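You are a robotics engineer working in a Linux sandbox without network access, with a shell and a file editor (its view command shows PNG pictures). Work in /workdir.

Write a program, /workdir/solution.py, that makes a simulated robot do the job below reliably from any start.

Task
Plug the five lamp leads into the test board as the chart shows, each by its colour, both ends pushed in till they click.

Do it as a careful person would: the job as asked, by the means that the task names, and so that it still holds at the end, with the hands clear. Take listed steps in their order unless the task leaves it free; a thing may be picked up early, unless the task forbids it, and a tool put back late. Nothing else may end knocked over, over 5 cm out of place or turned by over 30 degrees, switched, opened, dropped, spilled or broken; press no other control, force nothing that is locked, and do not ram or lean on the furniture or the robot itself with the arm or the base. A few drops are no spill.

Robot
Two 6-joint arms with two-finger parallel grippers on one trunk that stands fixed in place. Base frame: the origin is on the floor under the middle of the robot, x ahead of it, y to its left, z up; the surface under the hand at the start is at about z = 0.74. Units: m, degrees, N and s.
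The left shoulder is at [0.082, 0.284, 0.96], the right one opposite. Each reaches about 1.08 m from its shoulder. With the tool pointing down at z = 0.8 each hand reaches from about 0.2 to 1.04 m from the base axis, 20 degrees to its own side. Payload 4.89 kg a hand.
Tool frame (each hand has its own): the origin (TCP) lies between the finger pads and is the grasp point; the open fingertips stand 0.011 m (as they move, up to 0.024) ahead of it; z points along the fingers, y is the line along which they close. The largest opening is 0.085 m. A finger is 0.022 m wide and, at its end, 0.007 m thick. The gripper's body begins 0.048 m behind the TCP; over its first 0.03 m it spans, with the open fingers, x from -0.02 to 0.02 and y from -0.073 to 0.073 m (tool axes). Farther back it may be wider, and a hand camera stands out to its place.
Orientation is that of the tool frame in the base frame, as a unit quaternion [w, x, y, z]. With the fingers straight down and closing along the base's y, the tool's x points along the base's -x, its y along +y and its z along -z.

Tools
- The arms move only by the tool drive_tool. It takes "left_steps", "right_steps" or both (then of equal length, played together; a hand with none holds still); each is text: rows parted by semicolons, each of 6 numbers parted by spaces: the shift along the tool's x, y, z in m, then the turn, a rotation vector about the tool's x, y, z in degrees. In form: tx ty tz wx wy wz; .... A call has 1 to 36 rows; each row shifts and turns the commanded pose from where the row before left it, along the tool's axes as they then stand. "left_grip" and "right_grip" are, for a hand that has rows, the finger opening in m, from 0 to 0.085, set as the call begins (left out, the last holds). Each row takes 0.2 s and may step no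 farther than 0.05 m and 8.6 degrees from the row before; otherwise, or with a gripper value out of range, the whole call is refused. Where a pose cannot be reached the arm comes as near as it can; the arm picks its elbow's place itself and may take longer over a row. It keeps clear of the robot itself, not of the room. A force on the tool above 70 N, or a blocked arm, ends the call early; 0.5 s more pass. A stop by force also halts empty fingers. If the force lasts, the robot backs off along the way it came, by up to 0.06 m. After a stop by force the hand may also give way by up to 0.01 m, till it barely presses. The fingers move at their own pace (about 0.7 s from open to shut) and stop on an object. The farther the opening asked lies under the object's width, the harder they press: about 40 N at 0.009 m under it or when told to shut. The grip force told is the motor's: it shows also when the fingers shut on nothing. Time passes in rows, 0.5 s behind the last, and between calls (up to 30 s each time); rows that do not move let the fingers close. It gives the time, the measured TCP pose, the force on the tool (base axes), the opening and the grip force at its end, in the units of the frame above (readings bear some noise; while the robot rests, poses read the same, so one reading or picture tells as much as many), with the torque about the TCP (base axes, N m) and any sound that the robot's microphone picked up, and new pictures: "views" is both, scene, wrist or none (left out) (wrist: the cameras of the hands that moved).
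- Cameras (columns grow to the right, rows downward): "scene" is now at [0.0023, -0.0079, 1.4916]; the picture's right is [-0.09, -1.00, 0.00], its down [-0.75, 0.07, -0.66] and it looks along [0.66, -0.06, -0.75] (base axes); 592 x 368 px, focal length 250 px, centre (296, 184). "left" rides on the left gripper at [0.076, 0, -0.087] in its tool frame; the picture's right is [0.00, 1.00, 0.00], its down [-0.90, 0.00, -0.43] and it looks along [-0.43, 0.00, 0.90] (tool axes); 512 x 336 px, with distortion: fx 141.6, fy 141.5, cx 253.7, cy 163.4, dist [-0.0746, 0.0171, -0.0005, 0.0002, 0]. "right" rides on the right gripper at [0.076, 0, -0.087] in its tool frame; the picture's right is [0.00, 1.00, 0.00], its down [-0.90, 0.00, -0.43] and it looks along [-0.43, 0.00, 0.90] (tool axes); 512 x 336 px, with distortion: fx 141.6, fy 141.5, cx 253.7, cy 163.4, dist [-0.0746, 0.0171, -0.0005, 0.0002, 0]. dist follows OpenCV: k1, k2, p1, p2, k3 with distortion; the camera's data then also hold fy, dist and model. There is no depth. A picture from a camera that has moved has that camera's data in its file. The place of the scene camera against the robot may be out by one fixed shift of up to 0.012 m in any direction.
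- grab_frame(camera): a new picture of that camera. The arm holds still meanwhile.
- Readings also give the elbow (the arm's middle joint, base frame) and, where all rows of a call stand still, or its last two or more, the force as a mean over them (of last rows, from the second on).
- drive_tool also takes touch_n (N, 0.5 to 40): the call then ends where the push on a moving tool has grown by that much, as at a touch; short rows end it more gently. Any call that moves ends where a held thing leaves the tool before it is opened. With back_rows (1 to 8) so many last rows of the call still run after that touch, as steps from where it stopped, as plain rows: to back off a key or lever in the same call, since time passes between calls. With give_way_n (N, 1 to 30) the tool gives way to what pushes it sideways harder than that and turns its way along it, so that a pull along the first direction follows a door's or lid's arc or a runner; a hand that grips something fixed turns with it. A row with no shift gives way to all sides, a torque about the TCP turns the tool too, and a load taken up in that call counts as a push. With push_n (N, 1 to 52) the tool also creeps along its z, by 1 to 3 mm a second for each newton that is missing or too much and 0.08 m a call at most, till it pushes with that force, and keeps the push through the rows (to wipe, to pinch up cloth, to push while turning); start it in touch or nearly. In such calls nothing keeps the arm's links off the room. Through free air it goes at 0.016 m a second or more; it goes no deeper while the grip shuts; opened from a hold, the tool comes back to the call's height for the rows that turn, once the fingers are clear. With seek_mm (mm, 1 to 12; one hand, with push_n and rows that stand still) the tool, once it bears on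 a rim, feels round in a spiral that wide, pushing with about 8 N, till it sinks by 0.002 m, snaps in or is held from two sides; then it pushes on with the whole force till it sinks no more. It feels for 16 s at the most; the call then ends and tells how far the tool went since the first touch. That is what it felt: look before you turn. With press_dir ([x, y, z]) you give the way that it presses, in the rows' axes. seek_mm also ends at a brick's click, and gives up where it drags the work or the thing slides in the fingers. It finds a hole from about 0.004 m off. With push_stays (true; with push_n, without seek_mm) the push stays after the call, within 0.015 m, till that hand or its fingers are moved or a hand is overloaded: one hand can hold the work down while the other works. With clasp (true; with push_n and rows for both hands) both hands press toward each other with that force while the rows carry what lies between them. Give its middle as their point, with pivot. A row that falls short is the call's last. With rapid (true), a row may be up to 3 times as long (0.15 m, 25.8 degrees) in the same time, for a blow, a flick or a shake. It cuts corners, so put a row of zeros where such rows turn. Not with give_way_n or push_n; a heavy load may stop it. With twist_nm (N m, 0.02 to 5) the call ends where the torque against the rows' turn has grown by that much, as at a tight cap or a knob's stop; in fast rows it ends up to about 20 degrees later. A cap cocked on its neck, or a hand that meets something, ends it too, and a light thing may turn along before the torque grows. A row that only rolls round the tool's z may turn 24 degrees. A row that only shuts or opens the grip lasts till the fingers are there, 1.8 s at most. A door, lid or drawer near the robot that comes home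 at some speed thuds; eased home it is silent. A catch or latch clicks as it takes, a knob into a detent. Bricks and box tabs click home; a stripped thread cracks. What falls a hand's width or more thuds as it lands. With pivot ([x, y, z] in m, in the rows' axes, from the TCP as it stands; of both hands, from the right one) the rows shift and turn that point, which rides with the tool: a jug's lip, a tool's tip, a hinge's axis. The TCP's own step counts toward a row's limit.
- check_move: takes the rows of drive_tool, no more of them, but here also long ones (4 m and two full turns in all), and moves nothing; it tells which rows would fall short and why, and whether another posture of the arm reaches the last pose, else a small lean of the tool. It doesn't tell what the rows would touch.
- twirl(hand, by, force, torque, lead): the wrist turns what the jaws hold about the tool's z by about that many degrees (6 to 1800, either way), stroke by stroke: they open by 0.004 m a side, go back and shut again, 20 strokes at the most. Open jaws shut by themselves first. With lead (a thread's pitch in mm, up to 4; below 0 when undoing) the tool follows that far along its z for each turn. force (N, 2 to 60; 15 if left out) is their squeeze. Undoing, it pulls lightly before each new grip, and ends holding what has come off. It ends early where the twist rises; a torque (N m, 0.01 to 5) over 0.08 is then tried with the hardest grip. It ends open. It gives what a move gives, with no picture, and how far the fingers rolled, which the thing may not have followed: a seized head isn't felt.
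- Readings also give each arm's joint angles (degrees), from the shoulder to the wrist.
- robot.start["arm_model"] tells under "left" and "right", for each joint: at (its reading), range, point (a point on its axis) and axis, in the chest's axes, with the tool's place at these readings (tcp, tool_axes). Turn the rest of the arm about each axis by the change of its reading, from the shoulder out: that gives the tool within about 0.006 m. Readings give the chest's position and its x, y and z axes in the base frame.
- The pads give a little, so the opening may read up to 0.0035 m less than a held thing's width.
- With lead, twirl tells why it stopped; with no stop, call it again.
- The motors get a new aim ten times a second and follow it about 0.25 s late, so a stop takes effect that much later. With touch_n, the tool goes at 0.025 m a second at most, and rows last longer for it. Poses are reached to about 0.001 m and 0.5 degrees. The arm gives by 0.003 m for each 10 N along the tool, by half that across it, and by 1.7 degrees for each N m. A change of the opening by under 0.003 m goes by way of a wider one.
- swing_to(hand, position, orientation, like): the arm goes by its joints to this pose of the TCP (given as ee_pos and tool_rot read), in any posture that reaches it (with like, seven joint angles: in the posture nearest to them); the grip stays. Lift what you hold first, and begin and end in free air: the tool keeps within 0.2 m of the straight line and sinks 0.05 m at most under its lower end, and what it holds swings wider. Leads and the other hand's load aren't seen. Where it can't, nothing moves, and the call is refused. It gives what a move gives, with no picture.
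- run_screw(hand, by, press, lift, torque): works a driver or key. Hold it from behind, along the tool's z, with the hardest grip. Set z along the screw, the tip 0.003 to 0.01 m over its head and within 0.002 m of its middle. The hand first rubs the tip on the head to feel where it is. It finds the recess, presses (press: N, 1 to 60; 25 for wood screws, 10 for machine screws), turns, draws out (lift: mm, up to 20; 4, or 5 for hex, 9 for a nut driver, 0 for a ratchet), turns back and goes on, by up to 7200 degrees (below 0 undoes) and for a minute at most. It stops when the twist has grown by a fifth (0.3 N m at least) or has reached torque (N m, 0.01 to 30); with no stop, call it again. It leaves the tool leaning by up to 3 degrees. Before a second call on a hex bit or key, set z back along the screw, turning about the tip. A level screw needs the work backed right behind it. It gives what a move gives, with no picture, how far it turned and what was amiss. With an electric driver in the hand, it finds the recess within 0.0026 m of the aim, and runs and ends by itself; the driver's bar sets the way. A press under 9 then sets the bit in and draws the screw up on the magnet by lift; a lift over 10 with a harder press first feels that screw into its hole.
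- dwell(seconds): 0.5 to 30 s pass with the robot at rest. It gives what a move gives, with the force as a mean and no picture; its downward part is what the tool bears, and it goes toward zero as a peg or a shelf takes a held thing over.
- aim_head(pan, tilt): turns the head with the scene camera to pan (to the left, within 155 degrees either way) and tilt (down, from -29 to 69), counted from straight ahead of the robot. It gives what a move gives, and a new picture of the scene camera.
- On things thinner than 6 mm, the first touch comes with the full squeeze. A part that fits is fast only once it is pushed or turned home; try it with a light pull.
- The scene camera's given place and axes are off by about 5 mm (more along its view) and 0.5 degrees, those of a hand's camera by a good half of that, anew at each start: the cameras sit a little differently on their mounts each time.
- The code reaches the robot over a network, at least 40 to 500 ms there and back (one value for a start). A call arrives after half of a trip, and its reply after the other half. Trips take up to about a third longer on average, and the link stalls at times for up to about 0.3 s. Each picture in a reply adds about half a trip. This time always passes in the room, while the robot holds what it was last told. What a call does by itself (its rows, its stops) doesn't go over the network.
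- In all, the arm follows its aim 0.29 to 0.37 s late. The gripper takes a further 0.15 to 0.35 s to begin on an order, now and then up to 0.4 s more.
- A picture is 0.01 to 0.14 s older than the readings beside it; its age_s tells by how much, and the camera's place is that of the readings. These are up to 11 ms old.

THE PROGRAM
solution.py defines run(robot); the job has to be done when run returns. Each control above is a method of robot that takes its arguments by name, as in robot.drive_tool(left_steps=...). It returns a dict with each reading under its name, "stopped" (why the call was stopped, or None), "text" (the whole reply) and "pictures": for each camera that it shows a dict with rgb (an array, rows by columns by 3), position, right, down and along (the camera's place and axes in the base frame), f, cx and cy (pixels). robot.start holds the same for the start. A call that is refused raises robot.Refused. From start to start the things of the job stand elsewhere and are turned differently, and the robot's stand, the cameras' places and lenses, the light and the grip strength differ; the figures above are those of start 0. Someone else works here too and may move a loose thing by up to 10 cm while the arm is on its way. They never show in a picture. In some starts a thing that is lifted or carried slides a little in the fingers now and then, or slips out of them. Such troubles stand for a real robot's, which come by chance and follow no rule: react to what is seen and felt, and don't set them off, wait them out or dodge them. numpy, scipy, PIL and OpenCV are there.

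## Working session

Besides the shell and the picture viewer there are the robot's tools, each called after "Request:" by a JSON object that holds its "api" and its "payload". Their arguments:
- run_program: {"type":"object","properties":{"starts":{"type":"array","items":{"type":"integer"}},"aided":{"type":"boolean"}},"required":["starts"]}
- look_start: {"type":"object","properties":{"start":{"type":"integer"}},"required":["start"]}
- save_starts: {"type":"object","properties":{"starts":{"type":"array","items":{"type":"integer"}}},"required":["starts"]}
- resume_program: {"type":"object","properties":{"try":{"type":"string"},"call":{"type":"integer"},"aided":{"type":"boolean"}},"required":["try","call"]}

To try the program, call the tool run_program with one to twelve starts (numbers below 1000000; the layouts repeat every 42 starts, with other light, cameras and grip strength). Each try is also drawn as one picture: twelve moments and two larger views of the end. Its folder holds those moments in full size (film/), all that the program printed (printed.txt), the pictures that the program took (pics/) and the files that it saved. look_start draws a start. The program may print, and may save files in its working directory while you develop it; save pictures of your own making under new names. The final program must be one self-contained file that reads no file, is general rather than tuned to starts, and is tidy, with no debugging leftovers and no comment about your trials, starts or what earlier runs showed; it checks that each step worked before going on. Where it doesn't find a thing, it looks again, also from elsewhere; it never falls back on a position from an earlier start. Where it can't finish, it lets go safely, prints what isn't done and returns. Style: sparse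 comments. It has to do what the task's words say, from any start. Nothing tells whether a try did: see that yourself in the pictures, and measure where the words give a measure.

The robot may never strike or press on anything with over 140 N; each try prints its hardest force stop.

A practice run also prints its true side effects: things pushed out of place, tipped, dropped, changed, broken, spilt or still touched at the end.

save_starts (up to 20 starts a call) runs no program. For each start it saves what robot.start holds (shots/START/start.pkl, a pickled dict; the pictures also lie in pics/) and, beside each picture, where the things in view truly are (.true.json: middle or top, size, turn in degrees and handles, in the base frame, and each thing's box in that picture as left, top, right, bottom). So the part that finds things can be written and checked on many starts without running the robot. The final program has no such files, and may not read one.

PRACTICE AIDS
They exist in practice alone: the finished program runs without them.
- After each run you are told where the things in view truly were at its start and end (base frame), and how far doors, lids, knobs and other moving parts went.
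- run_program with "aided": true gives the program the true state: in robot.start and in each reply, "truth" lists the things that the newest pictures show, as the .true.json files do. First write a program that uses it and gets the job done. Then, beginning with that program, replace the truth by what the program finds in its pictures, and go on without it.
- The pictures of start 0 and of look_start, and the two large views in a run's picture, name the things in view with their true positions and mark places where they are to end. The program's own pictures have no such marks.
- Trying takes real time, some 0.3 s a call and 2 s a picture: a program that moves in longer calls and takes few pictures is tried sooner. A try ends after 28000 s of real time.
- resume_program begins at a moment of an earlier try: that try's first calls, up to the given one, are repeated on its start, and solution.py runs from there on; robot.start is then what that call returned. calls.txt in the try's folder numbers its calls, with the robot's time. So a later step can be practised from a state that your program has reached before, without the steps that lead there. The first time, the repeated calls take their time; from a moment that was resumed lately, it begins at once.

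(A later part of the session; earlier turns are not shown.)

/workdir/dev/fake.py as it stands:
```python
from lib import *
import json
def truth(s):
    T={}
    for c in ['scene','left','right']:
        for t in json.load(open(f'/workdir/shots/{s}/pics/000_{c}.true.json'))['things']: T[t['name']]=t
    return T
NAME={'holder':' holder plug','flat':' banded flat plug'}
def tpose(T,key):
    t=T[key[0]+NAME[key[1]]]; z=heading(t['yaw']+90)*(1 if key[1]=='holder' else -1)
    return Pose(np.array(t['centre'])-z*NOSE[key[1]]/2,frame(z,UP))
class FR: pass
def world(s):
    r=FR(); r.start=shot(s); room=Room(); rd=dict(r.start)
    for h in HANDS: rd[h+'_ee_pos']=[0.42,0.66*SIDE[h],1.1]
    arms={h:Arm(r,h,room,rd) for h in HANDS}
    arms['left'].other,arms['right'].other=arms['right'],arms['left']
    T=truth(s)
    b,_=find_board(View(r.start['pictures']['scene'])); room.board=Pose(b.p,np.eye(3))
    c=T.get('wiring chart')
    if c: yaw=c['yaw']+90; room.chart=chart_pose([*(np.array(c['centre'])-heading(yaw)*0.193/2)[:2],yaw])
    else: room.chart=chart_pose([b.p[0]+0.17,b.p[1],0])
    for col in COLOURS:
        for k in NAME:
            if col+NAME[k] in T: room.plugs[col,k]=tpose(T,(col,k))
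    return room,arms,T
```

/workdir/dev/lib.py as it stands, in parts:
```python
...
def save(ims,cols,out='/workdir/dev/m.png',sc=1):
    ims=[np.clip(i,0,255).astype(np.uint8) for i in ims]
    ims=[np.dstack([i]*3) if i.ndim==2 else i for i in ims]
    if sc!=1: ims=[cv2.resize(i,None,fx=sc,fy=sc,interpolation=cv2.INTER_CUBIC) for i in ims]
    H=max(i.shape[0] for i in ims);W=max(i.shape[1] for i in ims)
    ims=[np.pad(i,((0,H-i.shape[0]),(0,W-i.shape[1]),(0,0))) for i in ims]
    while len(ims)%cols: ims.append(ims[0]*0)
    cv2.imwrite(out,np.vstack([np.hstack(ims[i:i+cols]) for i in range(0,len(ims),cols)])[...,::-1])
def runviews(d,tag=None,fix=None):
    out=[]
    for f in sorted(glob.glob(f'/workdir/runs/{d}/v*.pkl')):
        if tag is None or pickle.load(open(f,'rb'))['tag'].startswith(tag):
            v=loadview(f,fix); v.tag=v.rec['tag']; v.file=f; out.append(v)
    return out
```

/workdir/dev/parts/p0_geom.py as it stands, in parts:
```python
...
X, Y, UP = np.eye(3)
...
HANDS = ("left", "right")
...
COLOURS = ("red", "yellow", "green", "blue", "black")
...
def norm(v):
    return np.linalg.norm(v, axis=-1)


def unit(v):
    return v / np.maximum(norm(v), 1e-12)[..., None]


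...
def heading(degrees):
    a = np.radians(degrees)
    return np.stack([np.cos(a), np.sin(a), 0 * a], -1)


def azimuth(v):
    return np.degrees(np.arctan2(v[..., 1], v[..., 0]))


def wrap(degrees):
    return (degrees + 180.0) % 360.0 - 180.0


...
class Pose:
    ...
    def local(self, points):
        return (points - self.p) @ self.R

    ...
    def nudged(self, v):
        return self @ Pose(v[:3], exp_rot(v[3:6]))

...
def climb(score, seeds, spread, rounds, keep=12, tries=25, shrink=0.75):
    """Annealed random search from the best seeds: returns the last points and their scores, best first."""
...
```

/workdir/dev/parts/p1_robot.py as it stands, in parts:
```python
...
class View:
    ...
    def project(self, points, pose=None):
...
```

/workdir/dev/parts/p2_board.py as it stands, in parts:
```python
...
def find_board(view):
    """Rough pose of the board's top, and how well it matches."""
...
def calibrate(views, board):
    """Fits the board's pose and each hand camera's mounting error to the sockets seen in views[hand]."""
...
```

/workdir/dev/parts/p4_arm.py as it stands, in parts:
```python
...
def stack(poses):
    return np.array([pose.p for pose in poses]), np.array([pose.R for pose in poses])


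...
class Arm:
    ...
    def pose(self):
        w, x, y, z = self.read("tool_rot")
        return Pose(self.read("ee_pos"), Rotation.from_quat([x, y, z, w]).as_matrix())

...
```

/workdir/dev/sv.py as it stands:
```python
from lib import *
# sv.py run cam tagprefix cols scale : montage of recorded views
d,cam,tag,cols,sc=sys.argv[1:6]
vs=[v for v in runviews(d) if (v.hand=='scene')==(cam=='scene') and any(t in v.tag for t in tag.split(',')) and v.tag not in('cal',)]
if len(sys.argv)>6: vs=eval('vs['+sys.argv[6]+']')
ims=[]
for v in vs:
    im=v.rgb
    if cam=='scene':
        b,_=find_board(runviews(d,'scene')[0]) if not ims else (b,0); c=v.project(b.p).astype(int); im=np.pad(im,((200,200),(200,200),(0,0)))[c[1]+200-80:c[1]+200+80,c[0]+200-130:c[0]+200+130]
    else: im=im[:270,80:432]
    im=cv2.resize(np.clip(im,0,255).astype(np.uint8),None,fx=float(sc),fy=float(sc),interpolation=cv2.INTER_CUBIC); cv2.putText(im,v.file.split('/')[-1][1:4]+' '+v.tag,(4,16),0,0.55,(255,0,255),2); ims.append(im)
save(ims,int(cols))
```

View /workdir/dev/m.png

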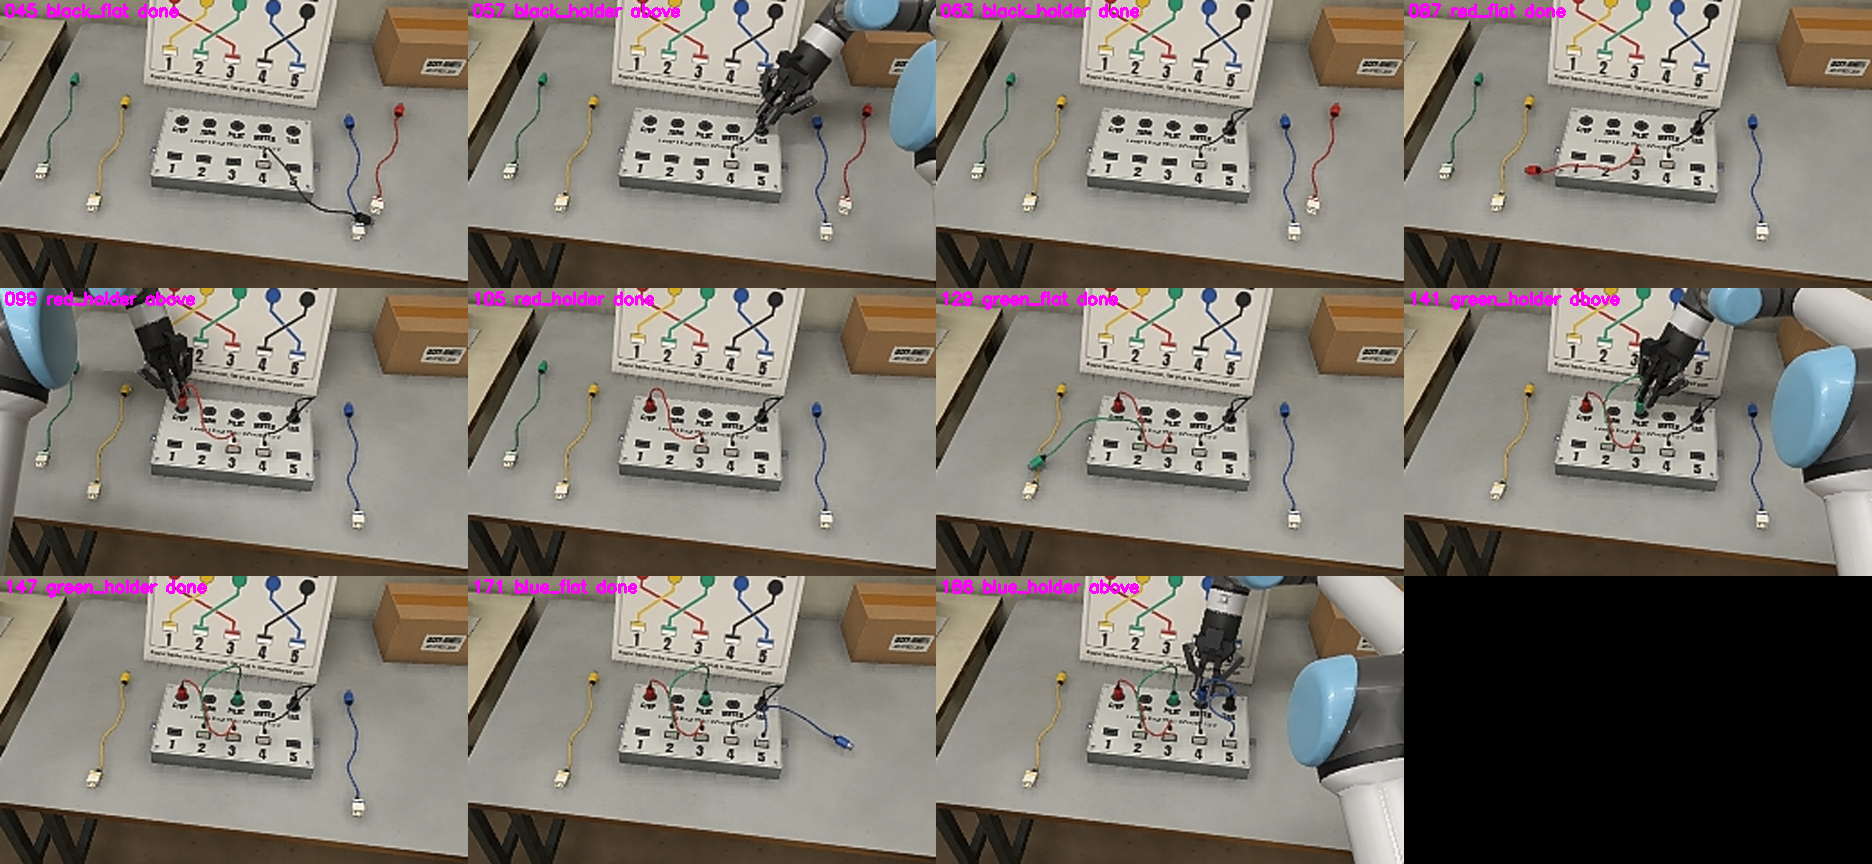

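```bash
cd /workdir/dev; python sv.py 012_start20 hand black_holder,green_holder,blue_holder 4 1.3
```

```text
(no output)
```

View /workdir/dev/m.png

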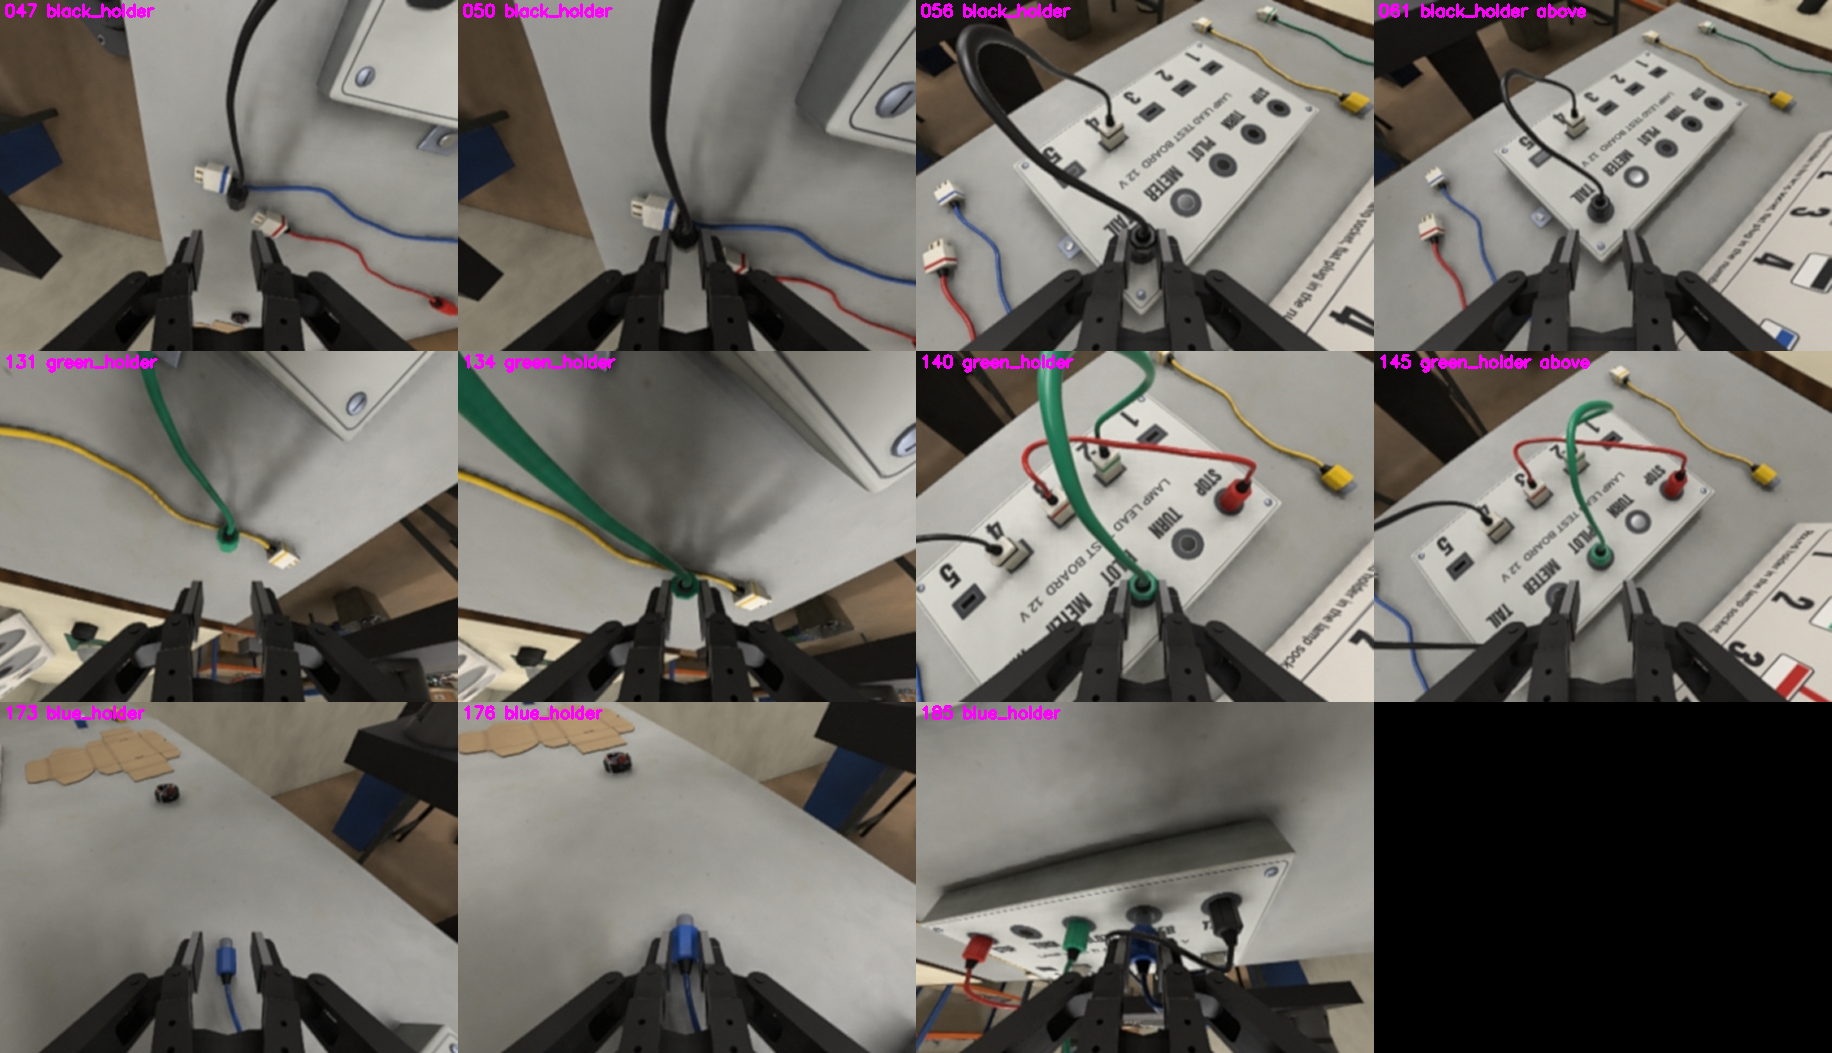

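```bash
cd /workdir/dev; cat > t10.py <<'E'
from lib import *
ims=[]
def crop(v,c,n=30):
    u=v.project(np.array(c)); return cv2.resize(cv2.getRectSubPix(v.rgb,(2*n,2*n),tuple(map(float,u))),None,fx=5,fy=5,interpolation=cv2.INTER_CUBIC)
for d in ('008_start0','008_start12','012_start20'):
  for v in runviews(d):
    if v.hand=='scene': continue
    for k,t in v.truth.items():
        if 'plug' in k and norm(np.array(t['centre'])-v.pose.p)<(0.165 if d[:3]=='008' else 0.115) and abs(v.project(np.array(t['centre']))-v.c).max()<130 and (d[:3]=='008' or 'flat' in k): ims.append(crop(v,t['centre']))
print(len(ims)); save(ims[::max(1,len(ims)//18)][:18],6)
E
python t10.py
```

```text
27
```

View /workdir/dev/m.png

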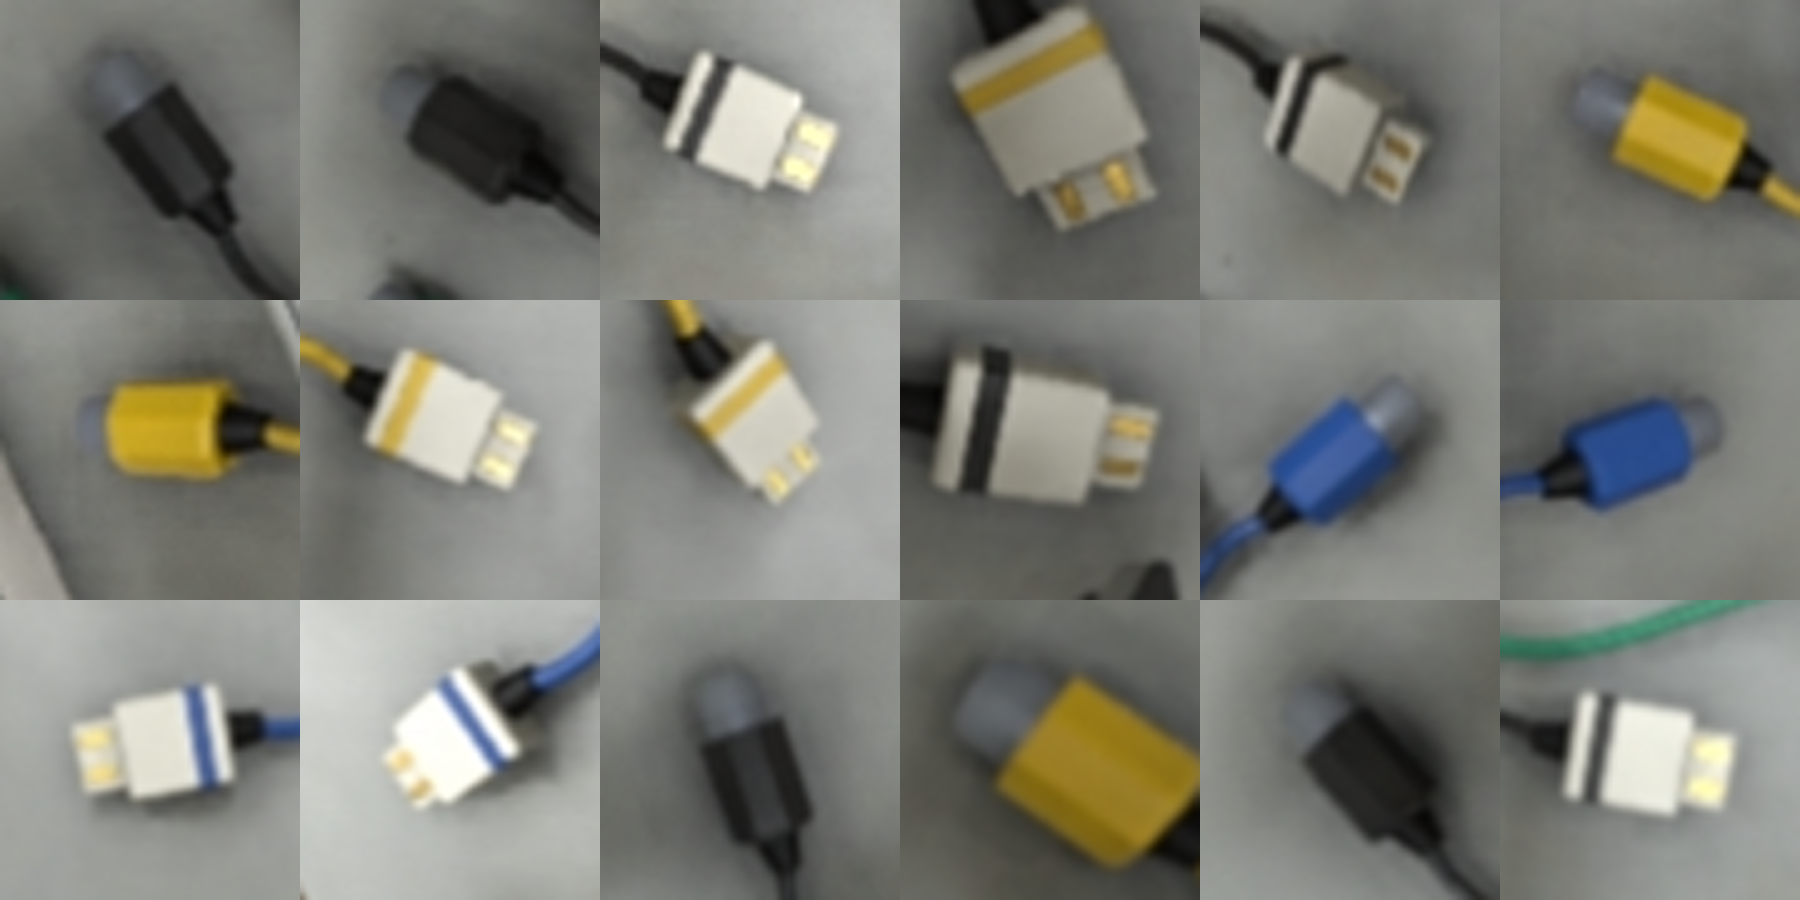

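```bash
cd /workdir/dev; cat > parts/p3_plugs.py <<'E'
# ---------------------------------------------------------------- plugs
# A plug's frame: origin in the middle of its body, z toward its nose, y across its wider side.

PLUG_HALF = {"holder": np.array([0.0095, 0.0095, 0.012]), "flat": np.array([0.0075, 0.011, 0.012])}
NOSE = {"holder": 0.012, "flat": 0.010}
BOOT = 0.021
HUE = {"red": 2.0, "yellow": 47.0, "green": 158.0, "blue": 220.0}
PAINT, WHITE, METAL, RUBBER, WIRE = range(5)


class Shape:
    """Sample points on the faces and edges of a plug."""

    def __init__(self, kind):
        self.half, self.faces, self.edges = PLUG_HALF[kind] * [0.95, 0.95, 0.99], [], []
        ring = lambda radius, n: radius * heading(np.arange(n) * 360 / n)
        oblong = lambda x, y: np.array([[x, y, 0], [-x, y, 0], [-x, -y, 0], [x, -y, 0]])
        if kind == "holder":
            self.add(ring(0.0101, 10), -0.012, 0.012, PAINT, 4, ends=(True, True))
            self.add(ring(0.0068, 8), 0.012, 0.023, METAL, 2, rims=(False, True), strength=0.6)
        else:
            body = oblong(*PLUG_HALF[kind][:2])
            self.add(body, -0.012, -0.0095, WHITE, 1, ends=(True, False))
            self.add(body, -0.0095, -0.0055, PAINT, 1, rims=(False, False))
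            self.add(body, -0.0055, 0.012, WHITE, 3, ends=(False, True))
            self.add(oblong(0.003, 0.0073), 0.012, 0.022, METAL, 2, rims=(False, True), strength=0.7)
        self.add(ring(0.003, 6), -BOOT, -0.012, RUBBER, 2, taper=1.5, rims=(False, False))
        self.add(ring(0.0012, 4), -0.034, -BOOT - 0.002, WIRE, 3, rims=(False, False), strength=0.0)
        self.faces = [np.array(column) for column in zip(*self.faces)]
        self.edges = [np.array(column) for column in zip(*self.edges)]

    def add(self, outline, z0, z1, stuff, count, taper=1.0, ends=(False, False), rims=(True, True), strength=1.0):
        at = lambda q, t: q * (1 + (taper - 1) * t) + UP * (z0 + t * (z1 - z0))
        following = np.roll(outline, -1, 0)
        normals = unit(np.cross(following - outline, UP))
        for k, (a, b, normal) in enumerate(zip(outline, following, normals)):
            width = norm(b - a)
            across = (np.arange(int(width / 0.007) + 1) + 0.5) / (int(width / 0.007) + 1)
            for t in (np.arange(count) + 0.5) / count:
                self.faces += [(at(a + s * (b - a), t), normal, width * (z1 - z0) / count / len(across), stuff) for s in across]
                if strength:
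                    self.edges.append((at(a, t), UP, normal, normals[k - 1], len(outline) == 4, strength * (z1 - z0) / count, stuff))
            for t, s in itertools.product((0, 1), across):
                q, cap = a + s * (b - a), UP * (2 * t - 1)
                if rims[t]:
                    real = ends[t] or stuff == METAL
                    crease = stuff == WHITE or stuff == METAL and len(outline) == 4 or stuff == PAINT and t == 1
                    self.edges.append((at(q, t), unit(b - a), normal, cap if real else normal, crease, strength * width / len(across), stuff))
                if ends[t]:
                    self.faces.append((at(0.8 * q, t), cap, 0.25 * width * norm(q) / len(across), stuff))
        if stuff == WHITE and ends[0]:
            pass

    def hidden(self, points, eye):
        """For each place of the eye, which of the points lie behind the plug's body."""
        way = eye[:, None] - points
        way = np.where(np.abs(way) < 1e-9, 1e-9, way)
        a, b = (-self.half - points) / way, (self.half - points) / way
        first, last = np.minimum(a, b).max(-1), np.maximum(a, b).min(-1)
        return (first < last) & (first > 0) & (np.abs(points[:, 2]) > 0.0121)


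SHAPES = {kind: Shape(kind) for kind in PLUG_HALF}


class Clues:
    """What each pixel of a view suggests: a lead's colour, black, white, an edge."""

    def __init__(self, view):
        self.view, rgb = view, view.rgb + 1
        grey = rgb.mean(2)
        plain = (np.ptp(rgb, axis=2) < 0.2 * grey) & (grey > np.percentile(grey[view.free > 0], 40))
        rgb = rgb / np.median(rgb[plain] / grey[plain, None], 0).astype(np.float32)
        hue, saturation, value = cv2.split(cv2.cvtColor(rgb, cv2.COLOR_RGB2HSV))
        ground = np.where(view.free > 0, grey, np.median(grey[plain]))[::4, ::4]
        ground = cv2.resize(cv2.blur(ndi.percentile_filter(ground, 60, 15), (5, 5)), grey.shape[::-1]) + 5
        strong = np.clip((saturation - 0.12) / 0.35, 0, 1) * np.clip((value * saturation - 6) / 12, 0, 1)
        self.paint = {colour: strong * np.exp(-(wrap(hue - h) / (13 if colour == "yellow" else 20)) ** 2) for colour, h in HUE.items()}
        self.dark = self.paint["black"] = np.clip((0.75 - value / ground) / 0.3, 0, 1) * (1 - strong)
        self.white = np.clip((grey / ground - 0.9) / 0.3, -1, 1) * (1 - strong) - strong
        soft = cv2.GaussianBlur(np.sqrt(rgb), (0, 0), 0.6)
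        gx, gy = (cv2.Scharr(soft, cv2.CV_32F, *d, scale=1 / 32) for d in ((1, 0), (0, 1)))
        xx, yy, xy = (gx * gx).mean(2), (gy * gy).mean(2), (gx * gy).mean(2)
        power = xx + yy + 1e-6
        scale = np.sqrt(power * (cv2.dilate(power, np.ones((3, 3))) + 0.0004 * ground))
        self.edge = np.dstack([(xx - yy) / scale, 2 * xy / scale, view.free]).astype(np.float32)

    def score(self, key, p, R):
        """How well the picture shows the plug at each of the poses (about 1 at best), and how much of it is in view."""
        shape, view = SHAPES[key[1]], self.view
        eye = ((view.pose.p - p)[:, None] @ R)[:, 0]
        sight, turned = unit(eye), R.transpose(0, 2, 1)
        pixels = lambda points: view.project(points @ turned + p[:, None]).astype(np.float32)
        read = lambda image, uv: cv2.remap(image, uv, None, cv2.INTER_LINEAR, borderValue=0)
        mean = lambda values, weights, least: (values * weights).sum(1) / np.maximum(weights.sum(1), least)
        layers = np.dstack([self.paint[key[0]], self.white, self.dark, view.free]).astype(np.float32)

        points, normals, areas, stuff = shape.faces
        paint, white, dark, free = read(layers, pixels(points)).transpose(2, 0, 1)
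        shown = np.clip(sight @ normals.T - 0.15, 0, 1) * areas * ~shape.hidden(points, eye)
        w = shown * (free > 0.9)
        share = w.sum(1) / shown.sum(1)
        total = 0.15 * mean(dark, w * (stuff == RUBBER), 1e-5) + 0.1 * mean(paint, w * (stuff == WIRE), 5e-6)
        total += 0.3 * mean(paint, w * (stuff == PAINT), 2e-5)
        if key[1] == "flat":
            total += 0.15 * mean(white, w * (stuff == WHITE), 5e-5) - 0.1 * mean(dark, w * (stuff == METAL), 5e-5)
        else:
            total += 0.15 - 0.15 * mean(paint, w * (stuff == METAL), 5e-5)

        points, tangents, one, other, crease, lengths, stuff = shape.edges
        uv = pixels(points)
        along = pixels(points + 0.001 * tangents) - uv
        tx, ty = unit(along).transpose(2, 0, 1)
        a, b, free = read(self.edge, uv).transpose(2, 0, 1)
        one, other = (eye @ n.T > (n * points).sum(1) for n in (one, other))
        w = norm(along) * lengths * ~shape.hidden(points, eye) * (free > 0.9)
        outline = w * (one ^ other)
        total += 0.6 * mean(a * (ty * ty - tx * tx) - b * 2 * tx * ty, outline + w * (one & other & crease), 1e-9)
        outward = np.stack([-ty, tx], -1)
        outward *= np.sign(((uv - pixels(points * UP * 0.9)) * outward).sum(-1))[..., None]
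        around = read(layers, uv + 2.5 * outward.astype(np.float32))
        total -= 0.3 * mean(around[..., 0], outline * (stuff < METAL), 1e-9)
        return total, share


def plug_poses(x):
    """Rows of place, azimuth, dip and roll as places and axes."""
    return x[:, :3], Rotation.from_euler("ZYZ", np.c_[x[:, 3], x[:, 4] + 90, x[:, 5] + 180], degrees=True).as_matrix()
E
cat > pv.py <<'E'
from fake import *
def overlay(v,key,P,n=32,sc=4,label=''):
    c=v.project(P.p); o=np.round(c)-n
    im=cv2.resize(cv2.getRectSubPix(v.rgb,(2*n+1,2*n+1),tuple(map(float,np.round(c)))),None,fx=sc,fy=sc,interpolation=cv2.INTER_CUBIC)
    S=SHAPES[key[1]]; pts,t,a,b,cr,L,st=S.edges; eye=P.local(v.pose.p)
    a,b=(n_@eye>(n_*pts).sum(1) for n_ in (a,b)); vis=((a^b)|(a&b&cr))&~S.hidden(pts,eye[None])[0]
    im=np.clip(im,0,255).astype(np.uint8)
    for q,tt in zip(pts[vis],t[vis]):
        u=[tuple(np.round(((v.project(P@(q+s*tt))-o+0.5)*sc-0.5)*8).astype(int)) for s in(-0.001,0.001)]
        cv2.line(im,*u,(255,0,255),1,cv2.LINE_AA,3)
    cv2.putText(im,label,(3,14),0,0.5,(0,255,255),1)
    return im
def calibrated(d):
    vs=runviews(d); b,_=find_board([v for v in vs if v.hand=='scene'][0])
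    B,fix,res,n=calibrate({h:[v for v in vs if v.hand==h and v.tag=='cal'] for h in HANDS},b)
    for v in vs:
        if v.hand!='scene': v.pose=v.given.nudged(fix[v.hand])
    return vs,B
E
cat > t11.py <<'E'
from pv import *
ims=[]
for d in ('008_start0','008_start12'):
    vs,B=calibrated(d); vs=[v for v in vs if v.tag=='close']
    for v in vs:
        C=Clues(v)
        for key in itertools.product(COLOURS,NAME):
            if key[0]+NAME[key[1]] not in v.truth: continue
            P=tpose(v.truth,key)
            if norm(P.p-v.pose.p)>0.17 or abs(v.project(P.p)-v.c).max()>130: continue
            x0=np.r_[P.p,azimuth(P.R[:,2]),0,0]; t=time.time()
            xs,sc=climb(lambda x:C.score(key,*plug_poses(x))[0],x0[None],np.array([.003,.003,0,10,0,0]),10)
            Q=Pose(*[a[0] for a in plug_poses(xs[:1])])
            print(key,C.score(key,*plug_poses(x0[None]))[0].round(2),sc[0].round(2),(P.local(Q.p)*1000).round(1),(xs[0,3]-x0[3]).round(1),round(time.time()-t,2))
            ims.append(overlay(v,key,Q,24,5,'%.2f'%sc[0]))
save(ims[:24],8)
print([len(S.faces[0]) for S in SHAPES.values()],[len(S.edges[0]) for S in SHAPES.values()])
E
python t11.py
```

```text
('green', 'holder') [0.88] 0.91 [0.  1.1 0. ] -0.2 0.4
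('black', 'holder') [0.87] 0.97 [0.  1.4 0.2] -2.1 0.38
('black', 'holder') [0.65] 0.86 [ 0.   2.4 -0.9] -0.1 0.35
('black', 'flat') [0.44] 0.98 [ 0.  -1.5  1.6] -1.5 0.34
('yellow', 'flat') [0.74] 0.99 [ 0.  -1.5 -0.3] -1.6 0.42
('black', 'flat') [0.36] 0.7 [ 0.  -1.8  1.7] -1.6 0.44
('yellow', 'holder') [0.8] 0.95 [ 0.   1.7 -0.8] -2.0 0.28
('yellow', 'holder') [0.85] 0.96 [ 0.   1.6 -0.8] -0.4 0.29
('yellow', 'flat') [0.56] 1.02 [ 0.  -2.1  1.1] -1.6 0.44
('yellow', 'flat') [0.55] 0.84 [ 0.  -2.1  0.7] -0.4 0.38
('black', 'flat') [0.23] 0.88 [ 0.  -1.5  2. ] -1.1 0.37
('blue', 'holder') [0.9] 0.94 [0.  0.6 0. ] -1.7 0.37
('blue', 'holder') [0.96] 0.98 [ 0.   0.  -0.3] -1.6 0.38
('blue', 'flat') [0.88] 0.97 [ 0.  -0.3  0.7] -1.5 0.37
('blue', 'flat') [0.81] 0.85 [ 0.  -0.2  0.4] -2.4 0.43
('black', 'holder') [0.96] 0.99 [ 0.  -0.3  0.1] -1.3 0.28
('yellow', 'holder') [0.94] 1.08 [ 0.  -0.4 -0.7] -1.2 0.27
('green', 'holder') [0.62] 0.64 [ 0.   0.8 -0.5] 0.8 0.28
('black', 'holder') [0.88] 0.9 [ 0.   0.3 -0.4] 0.2 0.28
('black', 'flat') [0.61] 0.93 [0.  0.5 1.5] -0.6 0.31
('black', 'flat') [0.46] 0.75 [0.  0.4 2.1] -0.5 0.32
('yellow', 'holder') [0.86] 0.94 [ 0.  -0.5 -0.6] -1.7 0.27
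('black', 'holder') [0.86] 0.88 [ 0.  -0.4 -0.9] 1.0 0.26
('yellow', 'holder') [0.93] 0.98 [ 0.  -0.6  0.1] -0.7 0.27
('yellow', 'flat') [0.82] 1.01 [0.  0.5 1. ] -1.2 0.32
('yellow', 'flat') [0.5] 0.83 [0.  0.9 1.8] -2.1 0.38
('blue', 'holder') [0.93] 0.99 [ 0.   0.7 -0.4] -2.3 0.27
('blue', 'holder') [0.94] 0.98 [ 0.  -0.2 -0.8] -1.8 0.32
('blue', 'flat') [0.76] 1.01 [ 0.  -0.8  1.1] -2.5 0.44
('blue', 'flat') [0.56] 0.83 [ 0.  -1.1  1.5] -1.5 0.35
[100, 138] [96, 104]
```

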